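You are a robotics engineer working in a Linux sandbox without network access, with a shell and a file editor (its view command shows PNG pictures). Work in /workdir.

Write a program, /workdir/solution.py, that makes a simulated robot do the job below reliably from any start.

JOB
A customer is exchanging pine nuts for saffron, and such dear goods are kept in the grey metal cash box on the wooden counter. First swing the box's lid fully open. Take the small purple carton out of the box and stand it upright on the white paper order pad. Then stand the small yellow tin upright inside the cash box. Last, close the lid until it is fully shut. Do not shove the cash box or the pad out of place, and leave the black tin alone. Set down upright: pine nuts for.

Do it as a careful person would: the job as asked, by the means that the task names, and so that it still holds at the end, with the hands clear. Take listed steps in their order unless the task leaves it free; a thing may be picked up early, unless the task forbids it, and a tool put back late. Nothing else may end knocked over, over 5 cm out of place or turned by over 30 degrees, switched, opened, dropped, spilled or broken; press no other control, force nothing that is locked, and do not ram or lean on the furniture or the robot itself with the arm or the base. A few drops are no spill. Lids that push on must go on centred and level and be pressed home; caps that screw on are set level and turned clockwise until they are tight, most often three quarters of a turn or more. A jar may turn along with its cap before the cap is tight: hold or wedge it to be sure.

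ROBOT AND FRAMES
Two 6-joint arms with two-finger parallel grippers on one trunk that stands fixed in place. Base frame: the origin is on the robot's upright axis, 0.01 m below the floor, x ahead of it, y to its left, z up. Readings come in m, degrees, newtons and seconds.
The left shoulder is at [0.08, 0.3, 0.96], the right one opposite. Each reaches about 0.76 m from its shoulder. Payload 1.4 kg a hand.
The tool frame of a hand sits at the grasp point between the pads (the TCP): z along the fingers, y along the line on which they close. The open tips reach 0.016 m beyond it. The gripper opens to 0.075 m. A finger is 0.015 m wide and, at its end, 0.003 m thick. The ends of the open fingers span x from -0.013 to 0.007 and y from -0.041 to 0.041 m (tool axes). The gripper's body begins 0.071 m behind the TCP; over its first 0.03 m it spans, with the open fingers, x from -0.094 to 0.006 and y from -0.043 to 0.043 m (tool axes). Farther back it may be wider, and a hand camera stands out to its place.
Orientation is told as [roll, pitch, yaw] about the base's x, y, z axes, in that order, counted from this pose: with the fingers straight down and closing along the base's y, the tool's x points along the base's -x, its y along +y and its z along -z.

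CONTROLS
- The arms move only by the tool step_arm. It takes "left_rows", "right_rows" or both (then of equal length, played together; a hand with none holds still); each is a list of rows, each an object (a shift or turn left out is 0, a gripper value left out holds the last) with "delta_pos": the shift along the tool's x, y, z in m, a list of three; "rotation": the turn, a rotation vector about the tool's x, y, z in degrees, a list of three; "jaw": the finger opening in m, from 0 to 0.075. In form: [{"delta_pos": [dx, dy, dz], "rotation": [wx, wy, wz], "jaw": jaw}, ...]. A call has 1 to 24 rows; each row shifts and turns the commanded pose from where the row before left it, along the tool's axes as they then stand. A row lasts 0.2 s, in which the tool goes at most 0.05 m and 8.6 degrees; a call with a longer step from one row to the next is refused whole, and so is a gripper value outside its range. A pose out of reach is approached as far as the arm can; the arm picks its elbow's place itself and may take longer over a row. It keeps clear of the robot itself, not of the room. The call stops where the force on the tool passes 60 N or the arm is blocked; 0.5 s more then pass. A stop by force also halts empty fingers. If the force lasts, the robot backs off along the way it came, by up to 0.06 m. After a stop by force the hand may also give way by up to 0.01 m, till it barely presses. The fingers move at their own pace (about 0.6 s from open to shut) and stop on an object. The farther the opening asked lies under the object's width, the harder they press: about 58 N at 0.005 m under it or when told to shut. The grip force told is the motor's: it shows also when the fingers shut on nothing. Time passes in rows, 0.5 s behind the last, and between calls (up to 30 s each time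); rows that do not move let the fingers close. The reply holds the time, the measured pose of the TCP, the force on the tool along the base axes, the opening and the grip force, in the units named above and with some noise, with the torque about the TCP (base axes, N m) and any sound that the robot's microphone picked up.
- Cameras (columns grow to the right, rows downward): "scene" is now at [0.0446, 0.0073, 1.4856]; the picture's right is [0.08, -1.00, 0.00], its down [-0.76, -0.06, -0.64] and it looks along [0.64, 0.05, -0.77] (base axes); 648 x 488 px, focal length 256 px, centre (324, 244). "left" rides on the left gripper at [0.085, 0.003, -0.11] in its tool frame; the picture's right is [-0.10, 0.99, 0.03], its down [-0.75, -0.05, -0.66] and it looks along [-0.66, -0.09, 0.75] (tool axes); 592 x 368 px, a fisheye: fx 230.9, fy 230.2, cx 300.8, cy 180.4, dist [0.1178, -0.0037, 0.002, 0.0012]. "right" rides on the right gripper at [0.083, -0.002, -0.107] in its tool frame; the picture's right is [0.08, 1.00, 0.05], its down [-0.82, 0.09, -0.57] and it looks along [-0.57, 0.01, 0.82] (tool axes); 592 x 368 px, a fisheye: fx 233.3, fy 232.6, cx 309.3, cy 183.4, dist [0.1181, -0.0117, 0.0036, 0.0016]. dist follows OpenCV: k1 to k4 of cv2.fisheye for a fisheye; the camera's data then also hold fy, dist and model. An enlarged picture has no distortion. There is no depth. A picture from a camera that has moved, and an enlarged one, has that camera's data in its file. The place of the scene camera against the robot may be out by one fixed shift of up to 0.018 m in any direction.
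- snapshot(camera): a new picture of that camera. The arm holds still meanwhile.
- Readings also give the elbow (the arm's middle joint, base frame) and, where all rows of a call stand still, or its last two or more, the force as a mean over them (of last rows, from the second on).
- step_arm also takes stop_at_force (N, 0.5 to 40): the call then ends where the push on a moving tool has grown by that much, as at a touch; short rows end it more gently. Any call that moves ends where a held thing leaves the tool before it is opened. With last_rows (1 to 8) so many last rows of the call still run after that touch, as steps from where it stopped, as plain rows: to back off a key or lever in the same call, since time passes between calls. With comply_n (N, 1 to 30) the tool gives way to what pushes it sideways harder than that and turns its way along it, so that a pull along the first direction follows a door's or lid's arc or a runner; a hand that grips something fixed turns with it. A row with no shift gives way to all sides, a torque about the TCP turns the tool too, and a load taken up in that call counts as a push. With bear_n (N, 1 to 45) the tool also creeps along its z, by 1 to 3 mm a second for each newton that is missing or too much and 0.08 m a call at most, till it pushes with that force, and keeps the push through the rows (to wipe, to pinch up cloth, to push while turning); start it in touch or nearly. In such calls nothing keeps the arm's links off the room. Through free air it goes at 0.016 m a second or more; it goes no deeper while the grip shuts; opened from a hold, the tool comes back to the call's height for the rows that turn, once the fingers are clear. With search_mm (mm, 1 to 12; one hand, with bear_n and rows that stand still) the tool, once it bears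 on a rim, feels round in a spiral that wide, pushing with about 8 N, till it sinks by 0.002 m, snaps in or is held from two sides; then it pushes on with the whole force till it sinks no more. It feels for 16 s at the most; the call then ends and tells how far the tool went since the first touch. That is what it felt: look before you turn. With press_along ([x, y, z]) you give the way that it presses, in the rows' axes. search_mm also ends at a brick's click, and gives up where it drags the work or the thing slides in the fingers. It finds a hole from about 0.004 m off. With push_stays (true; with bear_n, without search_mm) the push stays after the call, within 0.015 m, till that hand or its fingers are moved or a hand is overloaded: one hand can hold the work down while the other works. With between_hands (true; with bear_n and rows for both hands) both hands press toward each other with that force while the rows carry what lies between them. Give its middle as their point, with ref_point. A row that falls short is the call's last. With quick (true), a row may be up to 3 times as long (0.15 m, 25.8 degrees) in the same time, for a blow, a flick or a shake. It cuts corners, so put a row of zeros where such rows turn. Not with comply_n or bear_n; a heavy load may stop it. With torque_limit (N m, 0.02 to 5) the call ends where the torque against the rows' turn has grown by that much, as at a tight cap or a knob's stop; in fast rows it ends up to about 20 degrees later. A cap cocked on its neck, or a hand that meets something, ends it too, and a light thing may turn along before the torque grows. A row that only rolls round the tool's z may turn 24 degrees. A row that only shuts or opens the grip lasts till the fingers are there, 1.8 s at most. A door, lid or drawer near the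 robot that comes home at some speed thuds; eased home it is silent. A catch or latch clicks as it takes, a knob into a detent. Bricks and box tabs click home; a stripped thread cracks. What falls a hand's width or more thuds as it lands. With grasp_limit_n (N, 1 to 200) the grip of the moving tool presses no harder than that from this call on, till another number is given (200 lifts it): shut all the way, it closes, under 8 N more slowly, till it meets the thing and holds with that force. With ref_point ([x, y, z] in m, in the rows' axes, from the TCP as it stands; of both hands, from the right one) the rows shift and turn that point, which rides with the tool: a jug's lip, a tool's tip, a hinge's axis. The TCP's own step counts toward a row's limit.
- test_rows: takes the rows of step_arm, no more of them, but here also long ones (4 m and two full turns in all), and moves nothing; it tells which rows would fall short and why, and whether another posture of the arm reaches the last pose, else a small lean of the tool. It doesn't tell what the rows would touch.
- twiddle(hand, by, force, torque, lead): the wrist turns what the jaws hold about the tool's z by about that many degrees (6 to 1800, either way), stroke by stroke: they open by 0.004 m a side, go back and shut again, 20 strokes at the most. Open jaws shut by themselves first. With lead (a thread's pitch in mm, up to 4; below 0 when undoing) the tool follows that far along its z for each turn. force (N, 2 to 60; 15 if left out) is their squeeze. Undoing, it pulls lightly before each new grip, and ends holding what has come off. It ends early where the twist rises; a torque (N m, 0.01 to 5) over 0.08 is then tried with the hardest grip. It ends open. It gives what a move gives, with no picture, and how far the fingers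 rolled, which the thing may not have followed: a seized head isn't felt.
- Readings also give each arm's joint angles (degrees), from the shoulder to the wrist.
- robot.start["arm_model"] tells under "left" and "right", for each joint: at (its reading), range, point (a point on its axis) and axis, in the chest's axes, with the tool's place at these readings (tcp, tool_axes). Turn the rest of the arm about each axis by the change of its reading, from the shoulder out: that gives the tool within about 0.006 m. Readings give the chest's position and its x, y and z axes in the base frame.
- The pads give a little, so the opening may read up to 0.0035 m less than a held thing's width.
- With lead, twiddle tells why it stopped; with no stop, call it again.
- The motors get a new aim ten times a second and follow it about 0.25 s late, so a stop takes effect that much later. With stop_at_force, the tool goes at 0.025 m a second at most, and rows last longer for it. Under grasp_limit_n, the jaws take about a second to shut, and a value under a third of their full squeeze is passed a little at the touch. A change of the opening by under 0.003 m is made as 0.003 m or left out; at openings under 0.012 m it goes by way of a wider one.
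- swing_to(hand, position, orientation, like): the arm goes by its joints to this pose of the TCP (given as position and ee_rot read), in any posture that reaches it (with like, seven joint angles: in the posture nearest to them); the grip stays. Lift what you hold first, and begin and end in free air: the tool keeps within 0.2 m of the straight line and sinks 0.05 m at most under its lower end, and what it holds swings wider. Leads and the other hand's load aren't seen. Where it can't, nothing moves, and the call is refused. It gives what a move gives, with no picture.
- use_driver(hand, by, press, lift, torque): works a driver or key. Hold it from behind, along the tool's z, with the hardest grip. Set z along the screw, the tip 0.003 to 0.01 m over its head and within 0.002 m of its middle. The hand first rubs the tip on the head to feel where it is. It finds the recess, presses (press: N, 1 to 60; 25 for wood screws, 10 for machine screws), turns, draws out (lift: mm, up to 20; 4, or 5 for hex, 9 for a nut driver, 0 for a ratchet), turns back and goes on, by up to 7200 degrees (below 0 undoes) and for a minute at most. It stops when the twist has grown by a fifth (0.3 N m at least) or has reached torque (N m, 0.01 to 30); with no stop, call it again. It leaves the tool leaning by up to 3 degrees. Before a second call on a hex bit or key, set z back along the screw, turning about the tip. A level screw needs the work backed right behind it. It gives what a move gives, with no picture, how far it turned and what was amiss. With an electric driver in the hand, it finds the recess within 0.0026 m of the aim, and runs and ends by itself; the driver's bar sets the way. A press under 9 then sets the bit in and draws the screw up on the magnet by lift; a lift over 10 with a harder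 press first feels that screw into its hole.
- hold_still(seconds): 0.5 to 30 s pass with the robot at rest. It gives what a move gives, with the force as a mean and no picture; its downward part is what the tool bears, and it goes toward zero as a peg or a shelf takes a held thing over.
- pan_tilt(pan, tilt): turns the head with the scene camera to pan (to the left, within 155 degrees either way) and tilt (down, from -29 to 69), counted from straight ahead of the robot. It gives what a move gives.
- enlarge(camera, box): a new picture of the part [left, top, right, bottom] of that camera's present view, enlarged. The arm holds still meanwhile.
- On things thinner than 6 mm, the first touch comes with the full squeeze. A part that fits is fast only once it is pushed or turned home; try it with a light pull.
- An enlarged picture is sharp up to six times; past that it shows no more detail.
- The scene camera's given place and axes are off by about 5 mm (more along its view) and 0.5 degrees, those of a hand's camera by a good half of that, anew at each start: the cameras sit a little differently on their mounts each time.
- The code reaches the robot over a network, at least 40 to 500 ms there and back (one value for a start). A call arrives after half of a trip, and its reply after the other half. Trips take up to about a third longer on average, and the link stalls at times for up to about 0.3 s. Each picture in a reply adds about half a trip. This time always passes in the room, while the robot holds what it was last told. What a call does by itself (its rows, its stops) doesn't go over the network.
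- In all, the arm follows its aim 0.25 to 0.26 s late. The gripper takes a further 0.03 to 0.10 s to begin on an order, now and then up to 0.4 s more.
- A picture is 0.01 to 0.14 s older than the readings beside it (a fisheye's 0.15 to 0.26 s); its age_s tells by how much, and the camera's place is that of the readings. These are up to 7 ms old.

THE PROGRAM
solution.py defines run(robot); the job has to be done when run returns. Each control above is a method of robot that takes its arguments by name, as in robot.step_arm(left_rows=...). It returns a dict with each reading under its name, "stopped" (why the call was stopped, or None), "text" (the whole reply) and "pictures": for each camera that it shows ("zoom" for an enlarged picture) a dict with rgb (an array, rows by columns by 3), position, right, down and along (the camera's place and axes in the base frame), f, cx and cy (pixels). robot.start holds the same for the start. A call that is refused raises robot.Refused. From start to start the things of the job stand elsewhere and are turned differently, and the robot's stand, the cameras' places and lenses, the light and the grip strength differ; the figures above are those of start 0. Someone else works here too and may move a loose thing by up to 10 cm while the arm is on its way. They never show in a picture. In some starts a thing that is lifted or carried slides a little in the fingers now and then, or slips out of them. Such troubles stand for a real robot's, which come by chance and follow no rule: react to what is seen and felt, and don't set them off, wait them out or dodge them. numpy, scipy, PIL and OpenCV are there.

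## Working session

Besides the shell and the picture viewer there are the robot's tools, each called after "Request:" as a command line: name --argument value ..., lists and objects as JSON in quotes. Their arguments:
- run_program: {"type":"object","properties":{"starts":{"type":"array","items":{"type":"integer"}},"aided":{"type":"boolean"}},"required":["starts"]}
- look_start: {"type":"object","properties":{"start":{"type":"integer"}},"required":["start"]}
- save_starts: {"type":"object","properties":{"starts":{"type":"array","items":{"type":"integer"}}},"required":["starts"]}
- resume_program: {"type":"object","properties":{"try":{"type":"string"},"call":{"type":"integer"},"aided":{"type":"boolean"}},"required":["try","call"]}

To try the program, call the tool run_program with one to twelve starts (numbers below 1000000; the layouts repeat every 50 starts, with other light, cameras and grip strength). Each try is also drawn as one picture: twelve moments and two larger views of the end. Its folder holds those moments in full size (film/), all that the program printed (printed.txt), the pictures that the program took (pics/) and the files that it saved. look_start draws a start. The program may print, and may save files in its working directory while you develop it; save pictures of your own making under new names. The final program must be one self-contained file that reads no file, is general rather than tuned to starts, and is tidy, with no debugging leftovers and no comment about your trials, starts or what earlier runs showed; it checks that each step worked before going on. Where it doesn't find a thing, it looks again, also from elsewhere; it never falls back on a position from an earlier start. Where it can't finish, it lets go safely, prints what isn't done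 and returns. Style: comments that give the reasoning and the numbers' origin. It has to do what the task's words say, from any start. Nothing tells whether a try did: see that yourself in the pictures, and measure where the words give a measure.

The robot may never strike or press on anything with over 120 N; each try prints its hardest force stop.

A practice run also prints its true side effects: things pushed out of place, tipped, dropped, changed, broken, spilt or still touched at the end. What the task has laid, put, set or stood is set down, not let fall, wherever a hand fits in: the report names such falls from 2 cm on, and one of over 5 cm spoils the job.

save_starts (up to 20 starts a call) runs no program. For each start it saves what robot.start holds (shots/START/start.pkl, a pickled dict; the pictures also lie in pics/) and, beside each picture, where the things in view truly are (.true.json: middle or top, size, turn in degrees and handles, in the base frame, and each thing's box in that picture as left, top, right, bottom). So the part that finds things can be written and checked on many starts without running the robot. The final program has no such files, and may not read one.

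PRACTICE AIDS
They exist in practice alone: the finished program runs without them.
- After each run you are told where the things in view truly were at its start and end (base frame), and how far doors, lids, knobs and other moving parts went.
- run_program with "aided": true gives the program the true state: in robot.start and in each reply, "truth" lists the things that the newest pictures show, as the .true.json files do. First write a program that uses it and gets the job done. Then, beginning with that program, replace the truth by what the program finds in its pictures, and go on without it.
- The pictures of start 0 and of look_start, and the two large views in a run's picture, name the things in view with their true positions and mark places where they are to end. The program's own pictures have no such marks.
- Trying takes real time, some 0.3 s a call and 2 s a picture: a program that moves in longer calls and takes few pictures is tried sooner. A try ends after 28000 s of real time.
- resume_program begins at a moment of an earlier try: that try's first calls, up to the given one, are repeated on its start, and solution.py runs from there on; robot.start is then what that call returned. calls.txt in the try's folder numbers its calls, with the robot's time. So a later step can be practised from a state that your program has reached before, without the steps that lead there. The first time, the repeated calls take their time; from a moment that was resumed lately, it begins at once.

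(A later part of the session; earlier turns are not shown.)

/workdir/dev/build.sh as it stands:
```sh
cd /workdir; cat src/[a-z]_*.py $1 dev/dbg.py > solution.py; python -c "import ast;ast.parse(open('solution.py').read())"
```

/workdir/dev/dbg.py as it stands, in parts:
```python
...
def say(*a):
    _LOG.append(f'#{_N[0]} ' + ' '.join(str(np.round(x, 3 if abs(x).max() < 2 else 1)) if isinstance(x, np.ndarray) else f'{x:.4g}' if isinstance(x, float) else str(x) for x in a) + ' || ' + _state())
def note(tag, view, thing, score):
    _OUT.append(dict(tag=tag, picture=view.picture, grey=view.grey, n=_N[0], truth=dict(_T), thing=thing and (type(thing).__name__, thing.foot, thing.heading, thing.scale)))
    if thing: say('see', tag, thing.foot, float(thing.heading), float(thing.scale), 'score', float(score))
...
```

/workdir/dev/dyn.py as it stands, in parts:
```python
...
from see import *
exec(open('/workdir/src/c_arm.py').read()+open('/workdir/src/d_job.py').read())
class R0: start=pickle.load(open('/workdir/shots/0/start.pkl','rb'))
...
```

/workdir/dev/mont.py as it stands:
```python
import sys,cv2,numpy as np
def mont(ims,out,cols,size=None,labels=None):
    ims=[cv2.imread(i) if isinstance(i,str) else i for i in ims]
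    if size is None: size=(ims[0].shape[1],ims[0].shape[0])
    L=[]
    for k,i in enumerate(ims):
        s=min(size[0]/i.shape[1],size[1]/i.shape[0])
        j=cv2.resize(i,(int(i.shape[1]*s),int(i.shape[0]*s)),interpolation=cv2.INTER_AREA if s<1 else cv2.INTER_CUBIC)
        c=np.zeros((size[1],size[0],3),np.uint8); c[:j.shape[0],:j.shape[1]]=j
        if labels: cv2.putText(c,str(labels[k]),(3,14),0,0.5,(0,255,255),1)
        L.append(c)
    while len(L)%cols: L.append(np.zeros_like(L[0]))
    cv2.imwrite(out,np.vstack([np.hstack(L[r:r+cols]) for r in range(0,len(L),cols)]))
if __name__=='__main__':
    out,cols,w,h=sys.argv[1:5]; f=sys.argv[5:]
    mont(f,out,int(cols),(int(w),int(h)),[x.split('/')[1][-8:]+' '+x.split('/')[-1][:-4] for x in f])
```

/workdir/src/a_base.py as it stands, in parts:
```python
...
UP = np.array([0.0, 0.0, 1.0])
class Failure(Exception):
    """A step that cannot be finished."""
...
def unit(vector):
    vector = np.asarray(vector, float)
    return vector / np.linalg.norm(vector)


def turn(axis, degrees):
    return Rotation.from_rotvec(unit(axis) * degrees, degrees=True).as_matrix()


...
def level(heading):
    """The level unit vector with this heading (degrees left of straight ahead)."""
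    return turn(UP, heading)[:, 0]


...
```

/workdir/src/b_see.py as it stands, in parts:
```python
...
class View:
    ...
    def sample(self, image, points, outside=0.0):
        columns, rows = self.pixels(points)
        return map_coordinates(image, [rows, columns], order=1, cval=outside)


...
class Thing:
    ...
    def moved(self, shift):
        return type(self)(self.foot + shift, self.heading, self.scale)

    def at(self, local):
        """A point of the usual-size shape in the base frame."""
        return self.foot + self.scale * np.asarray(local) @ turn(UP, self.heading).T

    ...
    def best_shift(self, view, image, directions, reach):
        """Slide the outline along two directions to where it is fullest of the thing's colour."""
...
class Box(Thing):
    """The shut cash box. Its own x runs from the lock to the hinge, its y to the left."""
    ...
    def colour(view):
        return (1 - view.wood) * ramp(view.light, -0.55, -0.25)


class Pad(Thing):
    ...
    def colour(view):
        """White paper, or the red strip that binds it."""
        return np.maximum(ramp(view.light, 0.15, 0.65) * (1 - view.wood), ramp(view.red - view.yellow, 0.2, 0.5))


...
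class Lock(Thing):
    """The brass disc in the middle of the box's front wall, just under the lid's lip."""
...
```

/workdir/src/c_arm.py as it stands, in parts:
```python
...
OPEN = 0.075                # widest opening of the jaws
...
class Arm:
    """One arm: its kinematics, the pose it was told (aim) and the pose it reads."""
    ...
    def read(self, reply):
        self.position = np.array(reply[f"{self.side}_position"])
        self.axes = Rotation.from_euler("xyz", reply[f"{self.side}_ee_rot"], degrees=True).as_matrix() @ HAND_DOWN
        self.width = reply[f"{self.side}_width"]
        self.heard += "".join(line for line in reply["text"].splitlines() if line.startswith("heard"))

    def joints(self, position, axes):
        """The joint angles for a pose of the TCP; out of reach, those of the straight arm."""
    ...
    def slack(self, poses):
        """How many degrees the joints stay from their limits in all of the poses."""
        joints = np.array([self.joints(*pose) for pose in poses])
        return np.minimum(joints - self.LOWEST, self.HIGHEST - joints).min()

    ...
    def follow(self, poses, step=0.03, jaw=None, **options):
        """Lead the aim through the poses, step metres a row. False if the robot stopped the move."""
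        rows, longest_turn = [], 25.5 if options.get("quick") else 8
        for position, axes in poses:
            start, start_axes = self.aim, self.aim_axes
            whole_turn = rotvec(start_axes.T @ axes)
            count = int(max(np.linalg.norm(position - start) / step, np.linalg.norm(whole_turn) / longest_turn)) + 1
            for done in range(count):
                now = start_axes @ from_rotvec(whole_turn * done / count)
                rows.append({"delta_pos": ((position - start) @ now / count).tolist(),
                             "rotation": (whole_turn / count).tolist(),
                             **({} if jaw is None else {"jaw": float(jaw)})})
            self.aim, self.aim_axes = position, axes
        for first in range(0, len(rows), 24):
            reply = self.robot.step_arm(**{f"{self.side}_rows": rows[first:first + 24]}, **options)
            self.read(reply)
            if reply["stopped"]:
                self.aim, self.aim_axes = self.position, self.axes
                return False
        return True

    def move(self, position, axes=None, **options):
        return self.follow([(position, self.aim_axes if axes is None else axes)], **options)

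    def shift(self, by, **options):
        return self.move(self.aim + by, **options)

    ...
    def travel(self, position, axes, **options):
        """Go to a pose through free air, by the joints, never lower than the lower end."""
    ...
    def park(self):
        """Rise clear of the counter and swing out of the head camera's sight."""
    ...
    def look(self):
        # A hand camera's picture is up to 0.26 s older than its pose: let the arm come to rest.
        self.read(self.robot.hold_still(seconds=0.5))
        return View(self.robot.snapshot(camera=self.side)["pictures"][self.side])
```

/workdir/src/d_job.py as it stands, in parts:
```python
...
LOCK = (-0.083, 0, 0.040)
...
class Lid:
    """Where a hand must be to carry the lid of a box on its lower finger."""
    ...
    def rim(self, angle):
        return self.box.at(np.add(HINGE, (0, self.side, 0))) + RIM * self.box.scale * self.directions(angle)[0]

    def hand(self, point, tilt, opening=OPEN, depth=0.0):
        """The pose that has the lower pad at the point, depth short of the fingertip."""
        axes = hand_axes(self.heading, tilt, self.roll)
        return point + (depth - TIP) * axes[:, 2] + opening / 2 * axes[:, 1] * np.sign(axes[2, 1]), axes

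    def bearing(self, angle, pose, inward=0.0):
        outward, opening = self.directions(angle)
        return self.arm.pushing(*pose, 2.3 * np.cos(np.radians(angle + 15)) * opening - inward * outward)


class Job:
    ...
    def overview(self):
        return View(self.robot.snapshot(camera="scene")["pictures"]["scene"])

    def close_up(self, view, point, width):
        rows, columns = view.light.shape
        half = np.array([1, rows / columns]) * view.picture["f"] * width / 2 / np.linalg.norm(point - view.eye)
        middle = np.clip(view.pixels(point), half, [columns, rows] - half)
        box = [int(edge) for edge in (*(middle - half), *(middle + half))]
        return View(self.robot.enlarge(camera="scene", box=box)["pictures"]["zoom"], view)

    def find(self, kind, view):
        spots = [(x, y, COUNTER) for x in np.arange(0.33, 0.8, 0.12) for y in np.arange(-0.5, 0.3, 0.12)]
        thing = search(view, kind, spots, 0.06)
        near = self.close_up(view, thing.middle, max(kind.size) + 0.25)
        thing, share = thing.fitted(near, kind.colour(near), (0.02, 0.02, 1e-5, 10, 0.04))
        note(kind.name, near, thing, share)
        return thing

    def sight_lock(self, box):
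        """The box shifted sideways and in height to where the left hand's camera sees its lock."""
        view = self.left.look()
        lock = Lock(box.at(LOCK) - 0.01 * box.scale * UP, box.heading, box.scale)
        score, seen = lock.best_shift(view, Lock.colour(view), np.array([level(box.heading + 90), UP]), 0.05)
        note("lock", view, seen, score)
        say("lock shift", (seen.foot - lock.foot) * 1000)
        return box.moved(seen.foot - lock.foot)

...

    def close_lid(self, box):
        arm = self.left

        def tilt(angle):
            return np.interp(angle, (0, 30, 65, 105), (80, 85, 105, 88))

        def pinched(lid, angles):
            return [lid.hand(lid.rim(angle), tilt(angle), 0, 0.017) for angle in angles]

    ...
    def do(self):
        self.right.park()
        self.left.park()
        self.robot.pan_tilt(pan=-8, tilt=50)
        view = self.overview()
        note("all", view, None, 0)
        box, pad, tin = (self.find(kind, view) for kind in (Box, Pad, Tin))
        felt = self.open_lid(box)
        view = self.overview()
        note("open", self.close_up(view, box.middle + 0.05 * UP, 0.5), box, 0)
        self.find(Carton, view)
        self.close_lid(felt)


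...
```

Request:
run_program --starts '[0,3,2,5,7,8]' --aided true

```text
start 0: the program ran to its end; ended at 136 s after 147 calls; force stops 0; side effects: cash box was pushed out of place; picture: runs/025_start0/film.png
truly, at the start (base frame, m): cash box lid middle [0.509, 0.063, 0.988], turned to -0.0 degrees (shut 0.0, open 105.0); saffron carton middle [0.491, 0.065, 0.944], turned 82.0 degrees; order pad middle [0.626, -0.152, 0.914], turned 174.0 degrees; pine nut tin middle [0.506, -0.137, 0.939], turned -167.0 degrees; pepper tin middle [0.435, -0.318, 0.939], turned 79.0 degrees; cash box middle [0.511, 0.063, 0.937], turned -98.0 degrees; cash register void key middle [0.656, -0.343, 1.078], slid to -0.0 (shut 0.0, open 0.004); cash register drawer release key middle [0.662, -0.395, 1.078], slid to -0.0 (shut 0.0, open 0.004); cash register drawer middle [0.683, -0.491, 0.944], slid to 0.0 (shut 0.0, open 0.24); cash register bag key middle [0.706, -0.337, 1.078], slid to -0.0 (shut 0.0, open 0.004)
truly, at the end (base frame, m): cash box lid middle [0.567, 0.046, 0.988], turned to -0.0 degrees (shut 0.0, open 105.0); saffron carton middle [0.547, 0.048, 0.944], turned 87.0 degrees; order pad middle [0.626, -0.152, 0.914], turned 174.0 degrees; pine nut tin middle [0.506, -0.137, 0.939], turned -167.0 degrees; cash box middle [0.569, 0.046, 0.937], turned -93.0 degrees; pepper tin middle [0.435, -0.318, 0.939], turned 79.0 degrees; cash register drawer release key middle [0.662, -0.395, 1.078], slid to -0.0 (shut 0.0, open 0.004); cash register void key middle [0.656, -0.343, 1.078], slid to -0.0 (shut 0.0, open 0.004); cash register total key middle [0.675, -0.498, 1.078], slid to -0.0 (shut 0.0, open 0.004); cash register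 juice key middle [0.712, -0.388, 1.078], slid to -0.0 (shut 0.0, open 0.004); cash register bag key middle [0.706, -0.337, 1.078], slid to -0.0 (shut 0.0, open 0.004); cash register chestnuts key middle [0.718, -0.44, 1.078], slid to -0.0 (shut 0.0, open 0.004); cash register drawer middle [0.683, -0.491, 0.944], slid to 0.0 (shut 0.0, open 0.24)
truly, parts that move: cash box lid turns from 0 (shut) to 105 (open) degrees: -0 at the start, -0 to 10.3 on the way, -0 at the end; cash register void key slides from 0 (shut) to 4 (open) mm: -0 at the start, -0 to -0 on the way, -0 at the end; cash register drawer release key slides from 0 (shut) to 4 (open) mm: -0 at the start, -0 to -0 on the way, -0 at the end; cash register drawer slides from 0 (shut) to 240 (open) mm: 0 at the start, 0 to 0 on the way, 0 at the end; cash register bag key slides from 0 (shut) to 4 (open) mm: -0 at the start, -0 to -0 on the way, -0 at the end; cash register juice key slides from 0 (shut) to 4 (open) mm: -0 at the start, -0 to -0 on the way, -0 at the end; cash register total key slides from 0 (shut) to 4 (open) mm: -0 at the start, -0 to -0 on the way, -0 at the end; cash register chestnuts key slides from 0 (shut) to 4 (open) mm: -0 at the start, -0 to -0 on the way, -0 at the end

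start 3: the program ran to its end; ended at 143 s after 153 calls; force stops 0; side effects: none; picture: runs/025_start3/film.png
truly, at the start (base frame, m): cash box lid middle [0.505, 0.123, 0.969], turned to -0.0 degrees (shut 0.0, open 105.0); saffron carton middle [0.488, 0.122, 0.928], turned 91.0 degrees; order pad middle [0.597, -0.168, 0.899], turned -45.0 degrees; pine nut tin middle [0.432, -0.118, 0.924], turned 15.0 degrees; pepper tin middle [0.387, -0.269, 0.924], turned 87.0 degrees; cash box middle [0.507, 0.123, 0.921], turned -89.0 degrees; cash register drawer middle [0.627, -0.498, 0.93], slid to 0.0 (shut 0.0, open 0.24); cash register void key middle [0.615, -0.348, 1.064], slid to -0.0 (shut 0.0, open 0.004); cash register drawer release key middle [0.616, -0.4, 1.064], slid to -0.0 (shut 0.0, open 0.004); cash register total key middle [0.619, -0.504, 1.064], slid to -0.0 (shut 0.0, open 0.004); cash register bag key middle [0.665, -0.347, 1.064], slid to -0.0 (shut 0.0, open 0.004); cash register juice key middle [0.666, -0.399, 1.064], slid to -0.0 (shut 0.0, open 0.004); cash register chestnuts key middle [0.667, -0.451, 1.064], slid to -0.0 (shut 0.0, open 0.004); cash register parsley key middle [0.669, -0.502, 1.064], slid to -0.0 (shut 0.0, open 0.004)
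truly, at the end (base frame, m): cash box lid middle [0.55, 0.114, 0.969], turned to -0.0 degrees (shut 0.0, open 105.0); saffron carton middle [0.539, 0.113, 0.928], turned 97.0 degrees; order pad middle [0.597, -0.168, 0.899], turned -45.0 degrees; pine nut tin middle [0.432, -0.118, 0.924], turned 15.0 degrees; cash box middle [0.553, 0.115, 0.921], turned -84.0 degrees; pepper tin middle [0.387, -0.269, 0.924], turned 87.0 degrees; cash register drawer release key middle [0.616, -0.4, 1.064], slid to -0.0 (shut 0.0, open 0.004); cash register void key middle [0.615, -0.348, 1.064], slid to -0.0 (shut 0.0, open 0.004); cash register total key middle [0.619, -0.504, 1.064], slid to -0.0 (shut 0.0, open 0.004); cash register juice key middle [0.666, -0.399, 1.064], slid to -0.0 (shut 0.0, open 0.004); cash register chestnuts key middle [0.667, -0.451, 1.064], slid to -0.0 (shut 0.0, open 0.004); cash register bag key middle [0.665, -0.347, 1.064], slid to -0.0 (shut 0.0, open 0.004); cash register parsley key middle [0.669, -0.502, 1.064], slid to -0.0 (shut 0.0, open 0.004); cash register drawer middle [0.627, -0.498, 0.93], slid to 0.0 (shut 0.0, open 0.24); cash register wine key middle [0.716, -0.397, 1.064], slid to -0.0 (shut 0.0, open 0.004); cash register oil key middle [0.717, -0.449, 1.064], slid to -0.0 (shut 0.0, open 0.004)
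truly, parts that move: cash box lid turns from 0 (shut) to 105 (open) degrees: -0 at the start, -0 to 10.4 on the way, -0 at the end; cash register drawer slides from 0 (shut) to 240 (open) mm: 0 at the start, 0 to 0 on the way, 0 at the end; cash register void key slides from 0 (shut) to 4 (open) mm: -0 at the start, -0 to -0 on the way, -0 at the end; cash register drawer release key slides from 0 (shut) to 4 (open) mm: -0 at the start, -0 to -0 on the way, -0 at the end; cash register total key slides from 0 (shut) to 4 (open) mm: -0 at the start, -0 to -0 on the way, -0 at the end; cash register bag key slides from 0 (shut) to 4 (open) mm: -0 at the start, -0 to -0 on the way, -0 at the end; cash register juice key slides from 0 (shut) to 4 (open) mm: -0 at the start, -0 to -0 on the way, -0 at the end; cash register chestnuts key slides from 0 (shut) to 4 (open) mm: -0 at the start, -0 to -0 on the way, -0 at the end

start 2: the program ran to its end; ended at 171 s after 173 calls; force stops 0; side effects: cash box was pushed out of place; picture: runs/025_start2/film.png
truly, at the start (base frame, m): cash box lid middle [0.603, 0.167, 0.987], turned to -0.0 degrees (shut 0.0, open 105.0); saffron carton middle [0.584, 0.171, 0.941], turned 78.0 degrees; order pad middle [0.576, -0.146, 0.91], turned 11.0 degrees; pine nut tin middle [0.411, -0.099, 0.936], turned 180.0 degrees; pepper tin middle [0.43, -0.199, 0.936], turned 132.0 degrees; cash box middle [0.605, 0.167, 0.934], turned -102.0 degrees; cash register drawer middle [0.647, -0.448, 0.941], slid to 0.0 (shut 0.0, open 0.24); cash register void key middle [0.648, -0.298, 1.075], slid to -0.0 (shut 0.0, open 0.004); cash register drawer release key middle [0.645, -0.35, 1.075], slid to -0.0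 (shut 0.0, open 0.004); cash register total key middle [0.638, -0.454, 1.075], slid to -0.0 (shut 0.0, open 0.004); cash register bag key middle [0.698, -0.301, 1.075], slid to -0.0 (shut 0.0, open 0.004); cash register juice key middle [0.695, -0.353, 1.075], slid to -0.0 (shut 0.0, open 0.004); cash register chestnuts key middle [0.692, -0.405, 1.075], slid to -0.0 (shut 0.0, open 0.004)
truly, at the end (base frame, m): cash box lid middle [0.724, 0.133, 0.987], turned to -0.0 degrees (shut 0.0, open 105.0); saffron carton middle [0.706, 0.14, 0.941], turned 70.0 degrees; order pad middle [0.576, -0.146, 0.91], turned 11.0 degrees; pine nut tin middle [0.411, -0.099, 0.936], turned 180.0 degrees; cash box middle [0.726, 0.132, 0.934], turned -110.0 degrees; pepper tin middle [0.43, -0.199, 0.936], turned 132.0 degrees; cash register total key middle [0.638, -0.454, 1.075], slid to -0.0 (shut 0.0, open 0.004); cash register drawer release key middle [0.645, -0.35, 1.075], slid to -0.0 (shut 0.0, open 0.004); cash register void key middle [0.648, -0.298, 1.075], slid to -0.0 (shut 0.0, open 0.004); cash register drawer middle [0.647, -0.448, 0.941], slid to 0.0 (shut 0.0, open 0.24); cash register parsley key middle [0.688, -0.457, 1.075], slid to -0.0 (shut 0.0, open 0.004); cash register chestnuts key middle [0.692, -0.405, 1.075], slid to -0.0 (shut 0.0, open 0.004); cash register juice key middle [0.695, -0.353, 1.075], slid to -0.0 (shut 0.0, open 0.004); cash register bag key middle [0.698, -0.301, 1.075], slid to -0.0 (shut 0.0, open 0.004)
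truly, parts that move: cash box lid turns from 0 (shut) to 105 (open) degrees: -0 at the start, -0 to -0 on the way, -0 at the end; cash register drawer slides from 0 (shut) to 240 (open) mm: 0 at the start, 0 to 0 on the way, 0 at the end; cash register void key slides from 0 (shut) to 4 (open) mm: -0 at the start, -0 to -0 on the way, -0 at the end; cash register drawer release key slides from 0 (shut) to 4 (open) mm: -0 at the start, -0 to -0 on the way, -0 at the end; cash register total key slides from 0 (shut) to 4 (open) mm: -0 at the start, -0 to -0 on the way, -0 at the end; cash register bag key slides from 0 (shut) to 4 (open) mm: -0 at the start, -0 to -0 on the way, -0 at the end; cash register juice key slides from 0 (shut) to 4 (open) mm: -0 at the start, -0 to -0 on the way, -0 at the end; cash register chestnuts key slides from 0 (shut) to 4 (open) mm: -0 at the start, -0 to -0 on the way, -0 at the end

start 5: the program ran to its end; ended at 215 s after 213 calls; force stops 0; side effects: none; picture: runs/025_start5/film.png
truly, at the start (base frame, m): cash box lid middle [0.453, 0.084, 0.968], turned to -0.0 degrees (shut 0.0, open 105.0); saffron carton middle [0.435, 0.08, 0.926], turned 104.0 degrees; order pad middle [0.583, -0.133, 0.895], turned 142.0 degrees; pine nut tin middle [0.368, -0.167, 0.922], turned 52.0 degrees; pepper tin middle [0.363, -0.312, 0.922], turned 44.0 degrees; cash box middle [0.455, 0.085, 0.918], turned -76.0 degrees; cash register total key middle [0.644, -0.451, 1.06], slid to -0.0 (shut 0.0, open 0.004); cash register drawer release key middle [0.632, -0.348, 1.06], slid to -0.0 (shut 0.0, open 0.004); cash register void key middle [0.626, -0.296, 1.06], slid to -0.0 (shut 0.0, open 0.004); cash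 register drawer middle [0.652, -0.444, 0.926], slid to 0.0 (shut 0.0, open 0.24)
truly, at the end (base frame, m): cash box lid middle [0.453, 0.084, 0.968], turned to -0.0 degrees (shut 0.0, open 105.0); order pad middle [0.583, -0.133, 0.895], turned 142.0 degrees; pine nut tin middle [0.368, -0.167, 0.922], turned 52.0 degrees; pepper tin middle [0.363, -0.312, 0.922], turned 44.0 degrees; cash box middle [0.455, 0.085, 0.918], turned -76.0 degrees; cash register drawer release key middle [0.632, -0.348, 1.06], slid to -0.0 (shut 0.0, open 0.004); cash register total key middle [0.644, -0.451, 1.06], slid to -0.0 (shut 0.0, open 0.004); cash register void key middle [0.626, -0.296, 1.06], slid to -0.0 (shut 0.0, open 0.004); cash register chestnuts key middle [0.688, -0.394, 1.06], slid to -0.0 (shut 0.0, open 0.004); cash register juice key middle [0.682, -0.342, 1.06], slid to -0.0 (shut 0.0, open 0.004); cash register parsley key middle [0.694, -0.446, 1.06], slid to -0.0 (shut 0.0, open 0.004); cash register drawer middle [0.652, -0.444, 0.926], slid to 0.0 (shut 0.0, open 0.24); cash register bag key middle [0.676, -0.291, 1.06], slid to -0.0 (shut 0.0, open 0.004)
truly, parts that move: cash box lid turns from 0 (shut) to 105 (open) degrees: -0 at the start, -0 to -0 on the way, -0 at the end; cash register total key slides from 0 (shut) to 4 (open) mm: -0 at the start, -0 to -0 on the way, -0 at the end; cash register drawer release key slides from 0 (shut) to 4 (open) mm: -0 at the start, -0 to -0 on the way, -0 at the end; cash register void key slides from 0 (shut) to 4 (open) mm: -0 at the start, -0 to -0 on the way, -0 at the end; cash register drawer slides from 0 (shut) to 240 (open) mm: 0 at the start, 0 to 0 on the way, 0 at the end; cash register chestnuts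 key slides from 0 (shut) to 4 (open) mm: -0 at the start, -0 to -0 on the way, -0 at the end; cash register juice key slides from 0 (shut) to 4 (open) mm: -0 at the start, -0 to -0 on the way, -0 at the end; cash register parsley key slides from 0 (shut) to 4 (open) mm: -0 at the start, -0 to -0 on the way, -0 at the end

start 7: the program ran to its end; ended at 145 s after 149 calls; force stops 0; side effects: none; picture: runs/025_start7/film.png
truly, at the start (base frame, m): cash box lid middle [0.581, 0.03, 0.965], turned to -0.0 degrees (shut 0.0, open 105.0); saffron carton middle [0.565, 0.028, 0.926], turned 95.0 degrees; order pad middle [0.631, -0.208, 0.896], turned 97.0 degrees; pine nut tin middle [0.529, -0.283, 0.921], turned -80.0 degrees; pepper tin middle [0.439, -0.346, 0.921], turned 68.0 degrees; cash box middle [0.584, 0.03, 0.917], turned -85.0 degrees; cash register void key middle [0.671, -0.401, 1.061], slid to -0.0 (shut 0.0, open 0.004); cash register drawer release key middle [0.672, -0.453, 1.061], slid to -0.0 (shut 0.0, open 0.004)
truly, at the end (base frame, m): cash box lid middle [0.622, 0.025, 0.965], turned to -0.0 degrees (shut 0.0, open 105.0); saffron carton middle [0.668, -0.027, 0.926], turned 97.0 degrees; order pad middle [0.631, -0.208, 0.896], turned 97.0 degrees; pine nut tin middle [0.529, -0.283, 0.921], turned -80.0 degrees; cash box middle [0.624, 0.026, 0.917], turned -84.0 degrees; pepper tin middle [0.439, -0.346, 0.921], turned 68.0 degrees; cash register void key middle [0.671, -0.401, 1.061], slid to -0.0 (shut 0.0, open 0.004); cash register drawer release key middle [0.672, -0.453, 1.061], slid to -0.0 (shut 0.0, open 0.004); cash register total key middle [0.674, -0.557, 1.061], slid to -0.0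 (shut 0.0, open 0.004); cash register bag key middle [0.721, -0.4, 1.061], slid to -0.0 (shut 0.0, open 0.004); cash register juice key middle [0.722, -0.452, 1.061], slid to -0.0 (shut 0.0, open 0.004)
truly, parts that move: cash box lid turns from 0 (shut) to 105 (open) degrees: -0 at the start, -0 to 14.4 on the way, -0 at the end; cash register void key slides from 0 (shut) to 4 (open) mm: -0 at the start, -0 to -0 on the way, -0 at the end; cash register drawer release key slides from 0 (shut) to 4 (open) mm: -0 at the start, -0 to -0 on the way, -0 at the end; cash register bag key slides from 0 (shut) to 4 (open) mm: -0 at the start, -0 to -0 on the way, -0 at the end; cash register total key slides from 0 (shut) to 4 (open) mm: -0 at the start, -0 to -0 on the way, -0 at the end; cash register juice key slides from 0 (shut) to 4 (open) mm: -0 at the start, -0 to -0 on the way, -0 at the end

start 8: the program ran to its end; ended at 152 s after 151 calls; force stops 0; side effects: cash box was pushed out of place; cash box is still touched; cash box lid is still touched; picture: runs/025_start8/film.png
truly, at the start (base frame, m): cash box lid middle [0.539, 0.045, 0.985], turned to -0.0 degrees (shut 0.0, open 105.0); saffron carton middle [0.52, 0.043, 0.938], turned 99.0 degrees; order pad middle [0.562, -0.25, 0.909], turned 101.0 degrees; pine nut tin middle [0.47, -0.231, 0.934], turned -113.0 degrees; pepper tin middle [0.371, -0.344, 0.934], turned 78.0 degrees; cash box middle [0.541, 0.046, 0.933], turned -81.0 degrees; cash register drawer release key middle [0.603, -0.475, 1.073], slid to -0.0 (shut 0.0, open 0.004); cash register void key middle [0.605, -0.423, 1.073], slid to -0.0 (shut 0.0, open 0.004); cash register total key middle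 [0.6, -0.579, 1.073], slid to -0.0 (shut 0.0, open 0.004); cash register drawer middle [0.608, -0.573, 0.939], slid to 0.0 (shut 0.0, open 0.24); cash register juice key middle [0.653, -0.477, 1.073], slid to -0.0 (shut 0.0, open 0.004); cash register chestnuts key middle [0.651, -0.529, 1.073], slid to -0.0 (shut 0.0, open 0.004); cash register bag key middle [0.655, -0.425, 1.073], slid to -0.0 (shut 0.0, open 0.004); cash register parsley key middle [0.65, -0.581, 1.073], slid to -0.0 (shut 0.0, open 0.004)
truly, at the end (base frame, m): cash box lid middle [0.609, 0.047, 0.985], turned to -0.0 degrees (shut 0.0, open 105.0); saffron carton middle [0.591, 0.043, 0.938], turned 103.0 degrees; order pad middle [0.562, -0.25, 0.909], turned 101.0 degrees; pine nut tin middle [0.47, -0.231, 0.934], turned -113.0 degrees; cash box top [0.611, 0.048, 0.909], turned -77.0 degrees; cash box middle [0.611, 0.048, 0.933], turned -77.0 degrees; pepper tin middle [0.371, -0.344, 0.934], turned 78.0 degrees; cash register void key middle [0.605, -0.423, 1.073], slid to -0.0 (shut 0.0, open 0.004); cash register drawer release key middle [0.603, -0.475, 1.073], slid to -0.0 (shut 0.0, open 0.004); cash register total key middle [0.6, -0.579, 1.073], slid to -0.0 (shut 0.0, open 0.004); cash register bag key middle [0.655, -0.425, 1.073], slid to -0.0 (shut 0.0, open 0.004); cash register juice key middle [0.653, -0.477, 1.073], slid to -0.0 (shut 0.0, open 0.004); cash register chestnuts key middle [0.651, -0.529, 1.073], slid to -0.0 (shut 0.0, open 0.004); cash register drawer middle [0.608, -0.573, 0.939], slid to 0.0 (shut 0.0, open 0.24); cash register parsley key middle [0.65, -0.581, 1.073], slid to -0.0 (shut 0.0, open 0.004); cash register granita key middle [0.705, -0.426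, 1.073], slid to -0.0 (shut 0.0, open 0.004)
truly, parts that move: cash box lid turns from 0 (shut) to 105 (open) degrees: -0 at the start, -0 to -0 on the way, -0 at the end; cash register drawer release key slides from 0 (shut) to 4 (open) mm: -0 at the start, -0 to -0 on the way, -0 at the end; cash register void key slides from 0 (shut) to 4 (open) mm: -0 at the start, -0 to -0 on the way, -0 at the end; cash register total key slides from 0 (shut) to 4 (open) mm: -0 at the start, -0 to -0 on the way, -0 at the end; cash register drawer slides from 0 (shut) to 240 (open) mm: 0 at the start, 0 to 0 on the way, 0 at the end; cash register juice key slides from 0 (shut) to 4 (open) mm: -0 at the start, -0 to -0 on the way, -0 at the end; cash register chestnuts key slides from 0 (shut) to 4 (open) mm: -0 at the start, -0 to -0 on the way, -0 at the end; cash register bag key slides from 0 (shut) to 4 (open) mm: -0 at the start, -0 to -0 on the way, -0 at the end
```

```bash
cd /workdir && for r in runs/025*; do echo $r; grep 'touched\|shift' $r/log.txt | head -5 | sed 's/||.*//' | tr '\n' ' '; echo; grep 'FLICK\|Error' $r/log.txt | sed 's/ carton.*//' | cut -c1-220;  done
```

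```text
runs/025_start0
#11 lock shift [  1.    6.6 -13.3]  #16 touched True [-28.8   4.8  -1.6]  #18 lock shift [ -2.2 -14.8  15. ]  #34 touched True [15.9 -1.9 -1.3]  #36 lock shift [ 2.7 18.1 -1.7]  
#38 FLICK 0.09 0 z0 -0.024 moved -6 [-12.8  -3.5 -51.7]  || lid 0.1 box 0,6 y-4 t0
#55 FLICK 0.11 0 z0 0.004 moved -1 [ -7.7  -5.  -17.5] click || lid 0.0 box 11,5 y-4 t0
#73 FLICK 0.13 0 z0 -0.032 moved 6 [ -3.    6.1 -20.4]  || lid 9.3 box 16,0 y-2 t0
#90 FLICK 0.149 0 z0 -0.028 moved 0 [ -5.6  -2.9 -18.7]  || lid 10.3 box 27,-7 y1 t0
#109 FLICK 0.06 20 z0 0.001 moved 2 [-7.5 -2.3 -5.8]  || lid -0.0 box 42,-11 y2 t0
#128 FLICK 0.08 20 z0 -0.033 moved 2 [ -7.4   7.3 -28.6]  || lid 7.2 box 44,-12 y3 t0
#146 FLICK 0.1 20 z0 0.001 moved 1 [-4.1  2.5  2.1]  || lid -0.0 box 58,-17 y5 t0
runs/025_start2
#11 lock shift [ -2.9 -13.   -5. ]  #34 touched True [ 6.6 -0.8  2.3]  #36 lock shift [  2.9  13.  -36.7]  #56 touched False [25.4 -6.3 21.5]  #58 lock shift [ -2.5 -11.4  38.3]  
#60 FLICK 0.09 0 z0 -0.037 moved 1 [-2.9  2.7 -3.4]  || lid -0.0 box 38,-10 y-4 t0
#81 FLICK 0.11 0 z0 -0.002 moved 0 [ -6.1  -2.5 -19. ]  || lid -0.0 box 51,-14 y-4 t0
#95 FLICK 0.13 0 z0 -0.038 moved 0 [-2.5  3.5  5.8]  || lid -0.0 box 56,-15 y-5 t0
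#118 FLICK 0.149 0 z0 -0.002 moved -0 [ -7.4  -5.5 -20.6] click || lid -0.0 box 71,-19 y-6 t0
#131 FLICK 0.06 20 z0 -0.039 moved 8 [-0.3  3.7 -2.4]  || lid -0.0 box 81,-22 y-7 t0
#153 FLICK 0.08 20 z0 -0.002 moved 8 [-2.  -0.   2.3]  || lid -0.0 box 102,-29 y-8 t0
#172 FLICK 0.1 20 z0 -0.040 moved 8 [-1.8  3.3 11.2]  || lid -0.0 box 121,-35 y-8 t0
runs/025_start3
#11 lock shift [  0.2 -10.  -28.3]  #40 touched True [18.2  1.  -2.3]  #42 lock shift [-0.2 10.  -3.3]  #51 touched True [ 0.2  2.4 -2.7]  #53 lock shift [ 0.1 -5.   0. ]  
#55 FLICK 0.09 0 z0 -0.028 moved 0 [-10.2   1.4 -38.7]  || lid 0.1 box 4,-1 y0 t2
#72 FLICK 0.11 0 z0 -0.028 moved 3 [ -6.9  -0.9 -21.9]  || lid 7.9 box 13,-4 y2 t0
#89 FLICK 0.13 0 z0 -0.028 moved 4 [ -4.7  -3.5 -15.2]  || lid 10.4 box 21,-7 y4 t0
#106 FLICK 0.149 0 z0 -0.028 moved -1 [-3.9  0.1 -0.4] click || lid -0.0 box 23,-7 y4 t0
#122 FLICK 0.06 20 z0 -0.028 moved 0 [-10.2  -2.2 -44.2]  || lid 0.1 box 27,-8 y4 t0
#138 FLICK 0.08 20 z0 -0.030 moved 5 [-1.   4.   0.4]  || lid -0.0 box 34,-8 y4 t0
#152 FLICK 0.1 20 z0 0.012 moved 1 [-6.4  0.4 -1. ]  || lid -0.0 box 46,-8 y5 t0
runs/025_start5
#11 lock shift [  3.9 -16.2  11.7]  #44 touched True [58.2 63.8 60.9]  #46 lock shift [-7.1 29.2 48.3]  #66 touched False [60.  51.4 58.7]  #68 lock shift [-3.5 14.6 20. ]  
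#70 FLICK 0.09 0 z0 0.019 moved 0 [51.  19.7 53.3]  || lid -0.0 box 0,0 y0 t0
#95 FLICK 0.11 0 z0 0.018 moved 0 [58.1 10.8 37.6]  || lid -0.0 box 0,0 y0 t0
#120 FLICK 0.13 0 z0 0.001 moved 0 [  8.6 -32.4 -11.7]  || lid -0.0 box 0,0 y0 t0
runs/025_start7
#12 lock shift [ -0.4   5.  -26.7]  #33 touched True [2.3 0.3 1.9]  #35 lock shift [ 0.1 -1.7  5. ]  #44 touched True [-0.  -0.1  2.2]  #46 lock shift [  0.7 -10.   -3.3]  
#48 FLICK 0.09 0 z0 -0.029 moved 1 [-11.5   4.1 -43.8]  || lid 0.1 box 4,-1 y0 t0
#64 FLICK 0.11 0 z0 -0.034 moved 3 [ -7.4  -7.6 -10.2]  || lid 13.2 box 7,-1 y0 t0
#80 FLICK 0.13 0 z0 -0.030 moved 5 [-4.1  1.4 -6.7]  || lid 13.8 box 16,-2 y1 t0
#96 FLICK 0.149 0 z0 -0.032 moved 3 [-6.5 -1.1 -5.7]  || lid 14.4 box 21,-3 y0 t0
#112 FLICK 0.06 20 z0 -0.033 moved 4 [ -8.3  -5.2 -20.9]  || lid 9.8 box 28,-1 y0 t0
#129 FLICK 0.08 20 z0 -0.030 moved 4 [ -6.7  -1.2 -15.6]  || lid 10.6 box 35,-3 y0 t0
#147 FLICK 0.1 20 z0 -0.032 moved 3 [ -7.9  -3.1 -15.4]  || lid 11.0 box 40,-4 y1 t0
runs/025_start8
#11 lock shift [-2.5 14.8 -1.7]  #15 touched True [-32.   -4.1  -2.3]  #17 lock shift [  2.5 -14.8  15. ]  #35 touched True [16.8  4.9 -1.9]  #37 lock shift [ -4.7  27.9 -41.7]  
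#39 FLICK 0.09 0 z0 -0.000 moved 0 [ -2.7  -7.8 -13.5]  || lid -0.0 box 13,-1 y2 t0
#50 FLICK 0.11 0 z0 -0.044 moved 0 [-1.551  1.856  0.936]  || lid -0.0 box 15,-1 y2 t0
#75 FLICK 0.13 0 z0 0.000 moved -1 [ -8.   -6.4 -12.8] click || lid -0.0 box 26,0 y3 t0
#85 FLICK 0.149 0 z0 -0.044 moved 0 [-3.7  2.6  5.1]  || lid -0.0 box 28,0 y3 t0
#127 FLICK 0.08 20 z0 -0.041 moved 4 [-0.7  0.7  5.6]  || lid -0.0 box 59,3 y2 t0
```

```bash
cd /workdir && head -12 runs/025_start5/log.txt | cut -c1-250; ls runs/025_start5/film | head -20; python dev/mont.py pics/m.png 3 560 420 $(ls runs/025_start5/film/*.png | sed -n '2,4p')
```

```text
#7 see cash box [0.441 0.09  0.9  ] 13.64 0.9578 score 0.925 || lid -0.0 box 0,0 y0 t0 carton [0.435, 0.08, 0.926] t0 y104 tin [0.368, -0.167, 0.922] t0 y52
#11 see lock [0.368 0.055 0.94 ] 13.64 0.9578 score 0.8106 || lid -0.0 box 0,0 y0 t0
#11 lock shift [  3.9 -16.2  11.7] || lid -0.0 box 0,0 y0 t0
#44 touched True [58.2 63.8 60.9] || lid -0.0 box 0,0 y0 t0
#46 see lock [0.431 0.101 0.989] 13.64 0.9578 score 0.04012 || lid -0.0 box 0,0 y0 t0
#46 lock shift [-7.1 29.2 48.3] || lid -0.0 box 0,0 y0 t0
#66 touched False [60.  51.4 58.7] || lid -0.0 box 0,0 y0 t0
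#68 see lock [0.495 0.132 1.009] 13.64 0.9578 score 0.5144 || lid -0.0 box 0,0 y0 t0
#68 lock shift [-3.5 14.6 20. ] || lid -0.0 box 0,0 y0 t0
#70 FLICK 0.09 0 z0 0.019 moved 0 [51.  19.7 53.3]  || lid -0.0 box 0,0 y0 t0
#91 touched False [62.4 47.4 55.4] || lid -0.0 box 0,0 y0 t0
#93 see lock [0.573 0.117 1.052] 13.64 0.9578 score 0.5251 || lid -0.0 box 0,0 y0 t0
00_0s.png
01_15s.png
02_32s.png
03_49s.png
04_65s.png
05_83s.png
06_100s.png
07_117s.png
08_138s.png
09_163s.png
10_191s.png
11_215s.png
```

View /workdir/pics/m.png

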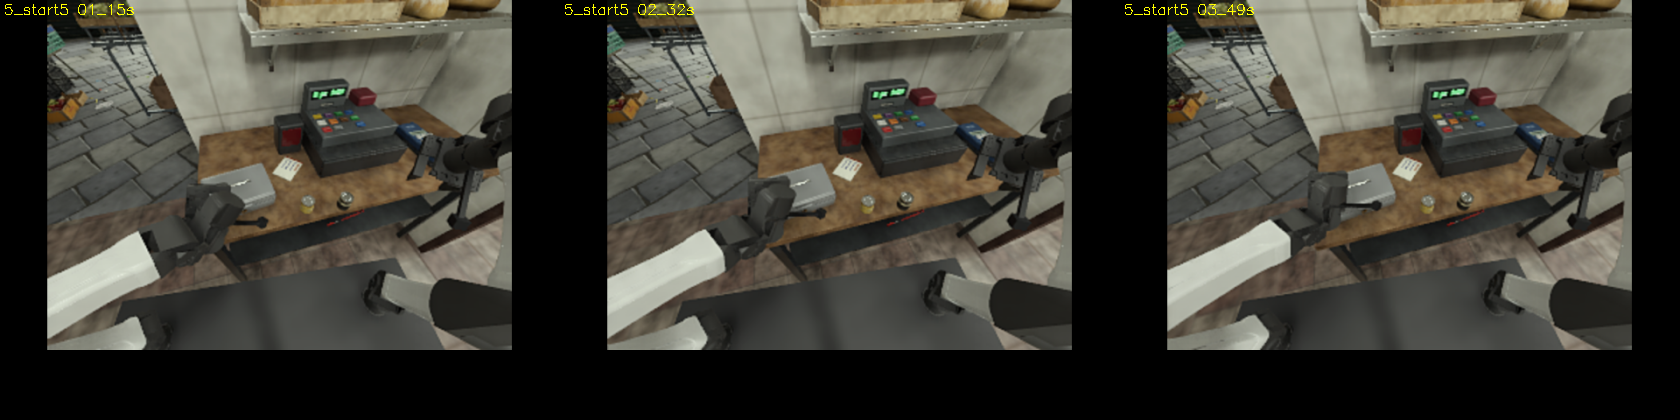

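```bash
cd /workdir && cat > dev/t12.py <<'E'
from dyn import *
arm=Arm(R0,'left')
box=Box([0.441,0.09,0.9],13.64,0.958); ahead=level(box.heading)
for skew in (-5,-15,-25):
  for roll in(-90,90):
    lid=Lid(box,arm,box.heading+skew,roll)
    for h,b in((0.07,.05),(0.01,.05),(-0.03,.04)):
        p=lid.hand(lid.rim(0)-b*ahead+h*UP,75); print(skew,roll,h,arm.joints(*p),round(arm.slack([p])))
print([(j['range']) for j in R0.start['arm_model']['left']['joints']] if 'joints' in R0.start['arm_model']['left'] else R0.start['arm_model']['left'])
E
python dev/t12.py; cat dev/p9.py | head -40
```

```text
-5 -90 0.07 [ -69.16  -16.69  131.57   26.85   70.75 -140.11] -22
-5 -90 0.01 [ -69.16  -11.61  142.34   11.     70.75 -140.11] -22
-5 -90 -0.03 [ -66.78   -5.29  149.26   -7.19   69.2  -134.85] -17
-5 90 0.07 [-72.45   4.43 111.46  34.07  72.6   31.21] 15
-5 90 0.01 [-72.45   8.8  121.    20.17  72.6   31.21] 15
-5 90 -0.03 [-70.69  13.16 127.11   5.07  71.66  36.06] 16
-15 -90 0.07 [ -64.87  -26.44  142.13    5.3    59.82 -117.44] 1
-15 -90 0.01 [ -64.87  -20.06  153.2   -12.16   59.82 -117.44] 1
-15 -90 -0.03 [ -62.25  -10.7   159.22  -29.67   57.56 -114.93] 3
-15 90 0.07 [-72.54  -5.52 125.24   9.99  66.1   52.79] 22
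-15 90 0.01 [-72.54   0.29 134.65  -5.23  66.1   52.79] 22
-15 90 -0.03 [-70.6    6.72 139.87 -19.5   64.58  55.68] 23
-25 -90 0.07 [ -58.42  -32.85  147.71   -3.39   45.   -105.54] 12
-25 -90 0.01 [ -58.42  -25.85  159.16  -21.83   45.   -105.54] 12
-25 -90 -0.03 [ -55.64  -14.41  164.9   -39.97   42.41 -104.17] 10
-25 90 0.07 [-71.52 -13.43 134.63  -2.89  56.92  65.71] 28
-25 90 0.01 [-71.52  -6.47 144.25 -19.48  56.92  65.71] 28
-25 90 -0.03 [-69.37   1.6  149.13 -33.91  55.01  67.49] 26
{'at': [-0.28, 26.54, 0.0, 93.21, 60.06, 90.33, -0.23], 'range': [[-148.0, 173.0], [-88.0, 118.0], [0.0, 0.0], [2.0, 175.0], [-88.0, 88.0], [2.0, 178.0], [-118.0, 118.0]], 'point': [[0.06, 0.3, -0.0409], [0.08, 0.3001, 0.0], [0.08, 0.3001, 0.0], [0.198, 0.3006, 0.2362], [0.4404, 0.3018, 0.1667], [0.4802, 0.302, 0.0928], [0.4408, 0.3021, 0.0574]], 'axis': [[0.0, 0.0, -1.0], [-0.0049, 1.0, 0.0], [0.0, 0.0, 0.0], [-0.0049, 1.0, 0.0], [-0.0049, 1.0, 0.0], [1.0, 0.0049, 0.0032], [-0.0032, -0.0058, 1.0]], 'slides': [False, False, False, False, False, False, False], 'tcp': [0.3972, 0.3028, -0.0738], 'tool_axes': [[-1.0, -0.0009, -0.0032], [-0.0009, 1.0, 0.0058], [0.0032, 0.0058, -1.0]]}
def main(robot,L,R,out):
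    T=truth(robot.start); H,u,v,k,az=boxframe(T); pad=np.array(T['order pad']['centre'])
    R.go(R.pc+[-0.02,0,0.2],ori(0,20))
    L.go([0.38,0.3,1.1],ori(0,30),jaw=0.075)
    robot.pan_tilt(pan=-5,tilt=50); c=snap(robot,'scene'); out.append(('scene',None,c))
    def shot(A):
        r=robot.snapshot(camera=A.side); out.append(('own'+A.side,dict(A.last,truth=r['truth'],pc=A.pc,Rc=A.Rc),r['pictures'][A.side]))
    for A,s in((L,1),(R,-1)):
        home=(A.pc,A.Rc)
        for p,Q in (([0.40,0.10*s,1.08],ori(-25*s,10)),([0.48,0.05*s,1.06],ori(-30*s,35)),([0.45,0.05*s,1.06],ori(0,35)),([0.42,0.10*s,1.06],ori(-80*s,35)),([0.55,0.0,1.08],ori(-35*s,55)),([0.36,0.05*s,1.06],ori(-15*s,70,-90)),([0.36,0.05*s,1.06],ori(-15*s,60,0)),([0.36,0.05*s,1.06],ori(-15*s,70,90))):
            if margin(A.side,p,Q)<1: print('skip',p); continue
            A.go(p,Q); shot(A)
        if A is L:
            p=np.array([0.45,0.02,1.13]); y=unit(p-[0.05,-0.03,0]-c['position']); z=unit(np.cross(y,Z)); z=rot(y,-40)@z; z=z if z[0]>0 else rot(y,80)@z
            Q=np.c_[np.cross(y,z),y,z]; print(ik('left',p,Q))
            if margin('left',p,Q)<0: Q=np.c_[-Q[:,0],-y,z]; print(ik('left',p,Q))
            if margin('left',p,Q)>0:
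                A.go(p,ori(-15,60)); A.go(p,Q,jaw=0); out.append(('side',L.last,zoom(robot,'scene',c,p-0.05*z-0.02*Q[:,0],4)))
                A.go(p,ori(-15,60),jaw=0.075)
        A.go(*home)
```

```bash
cd /workdir && python - <<'E'
s=open('src/c_arm.py').read()
s=s.replace('''        rows, longest_turn = [], 25.5 if options.get("quick") else 8
''','''        if self.slack(poses) < -1:
            say("range", np.array([self.joints(*pose) for pose in poses]))
            raise Failure(f"the {self.side} arm cannot reach that far")
        rows, longest_turn = [], 25.5 if options.get("quick") else 8
''')
open('src/c_arm.py','w').write(s)
s=open('src/d_job.py').read()
a=s.index("    def sight_lock"); b=s.index("    def close_lid")
s=s[:a]+'''    def sight_lock(self, box, reach):
        """The box shifted sideways and in height to where the left hand's camera sees its lock."""
        view = self.left.look()
        lock = Lock(box.at(LOCK) - 0.01 * box.scale * UP, box.heading, box.scale)
        score, seen = lock.best_shift(view, Lock.colour(view), np.array([level(box.heading + 90), UP]), reach)
        note("lock", view, seen, score)
        say("lock shift", (seen.foot - lock.foot) * 1000)
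        return box.moved(seen.foot - lock.foot) if score > Lock.least_score else box

    def rear_edge(self):
        """The change of colour across the box's rear edge, in steps of 0.2 mm, where no arm hides it."""
        grid = self.box.at([[(x, y, Box.size[2]) for y in np.linspace(-0.11, -0.04, 40)]
                            for x in np.arange(0.05, 0.13, 0.0002)])
        view = self.close_up(self.view, grid.mean((0, 1)), 0.3)
        return gaussian_filter1d(view.sample(Box.colour(view), grid).mean(1), 4, order=1)

    def touch_wall(self, lid, gap):
        arm, ahead = self.left, level(lid.box.heading)
        wall, axes = lid.under_lip()
        arm.move(wall - gap * ahead, axes)
        before = self.rear_edge()
        for _ in range(round((gap + 0.05) / 0.004)):
            arm.shift(0.004 * ahead)
            nudge = np.correlate(self.rear_edge(), before, "full").argmax() - len(before) + 1
            if nudge >= 3:
                break
        else:
            raise Failure("the finger does not meet the cash box")
        say("touched", nudge * 0.2, (arm.position - wall) * 1000)
        lid.box = self.sight_lock(lid.box.moved((arm.position - wall) @ ahead * ahead), 0.025)
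        wall = lid.under_lip()[0]
        wall += ((arm.aim - wall) @ ahead - 0.001) * ahead
        arm.follow([(point, axes) for point in (arm.aim - 0.012 * ahead, wall - 0.012 * ahead, wall)], step=0.006)

    def open_lid(self):
        arm, box, ahead = self.left, self.box, level(self.box.heading)

        def arc(lid, angles):
            return [lid.bearing(angle, lid.hand(lid.rim(angle), np.interp(angle, (15, 70), (75, 95))), 1.0)
                    for angle in angles]

        def before(lid, height):
            return lid.hand(lid.rim(0) - 0.05 * ahead + height * UP, 75)

        def ease(lid):
            poses = arc(lid, (0, 20, 40, 60, 75)) + [before(lid, -0.04), before(lid, 0.1)]
            return min(arm.slack(poses), 20) - 0.6 * abs(lid.heading - box.heading) - lid.roll / 90

        lid = max((Lid(box, arm, box.heading + skew, roll) for skew in (-5, -15, -25) for roll in (-90, 90)), key=ease)
        say("lid plan", lid.heading - box.heading, lid.roll, ease(lid))
        arm.travel(*before(lid, 0.07), jaw=OPEN)
        arm.move(*before(lid, -0.005))
        lid.box = self.sight_lock(lid.box, 0.05)
        gap = 0.04
        for stroke, pitch in ((0.13, 0), (0.149, 0), (0.12, 15)):
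            self.touch_wall(lid, gap)
            top = (arm.aim + stroke * unit(UP + 0.04 * ahead), turn(level(box.heading + 90), pitch) @ arm.aim_axes)
            seam = lid.hand(lid.rim(0), 75)[0][2]
            z0 = arm.position[2] - seam
            arm.follow([top] + arc(lid, [15]), step=0.15, quick=True)
            say("FLICK", stroke, z0, arm.position[2] - seam, (arm.position - arm.aim) * 1000)
            if arm.position[2] - seam > 0.015:
                break
            arm.move(*lid.under_lip(), step=0.01)
            gap = 0.012
        note("flick", arm.look(), None, 0)
        for angles in ((22, 26, 30), (35, 40, 45), (50, 55, 60), (65, 70), (75,), (80,), (85,), (90,), (95, 100)):
            if arm.slack(arc(lid, angles)) < 0:
                break
            arm.follow(arc(lid, angles), step=0.01)
            say("arc", angles[-1], (arm.position - arm.aim) * 1000)
        arm.shift(-0.08 * ahead)
        arm.park()
        return lid.box

'''+s[b:]
s=s.replace('''        view = self.overview()
        note("all", view, None, 0)
        box, pad, tin = (self.find(kind, view) for kind in (Box, Pad, Tin))
        felt = self.open_lid(box)
''','''        self.view = view = self.overview()
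        note("all", view, None, 0)
        box, pad, tin = (self.find(kind, view) for kind in (Box, Pad, Tin))
        self.box = box
        felt = self.open_lid()
''')
open('src/d_job.py','w').write(s)
E
cat > dev/l.sh <<'E'
# logs of a run, without the sighting lines unless a pattern is given
cd /workdir; for r in runs/$1*; do echo "== $r"; grep -v '^ ' $r/log.txt | grep -v "${2:-see }" | cut -c1-${3:-190}; done
E
sh dev/build.sh
```

```text
(no output)
```

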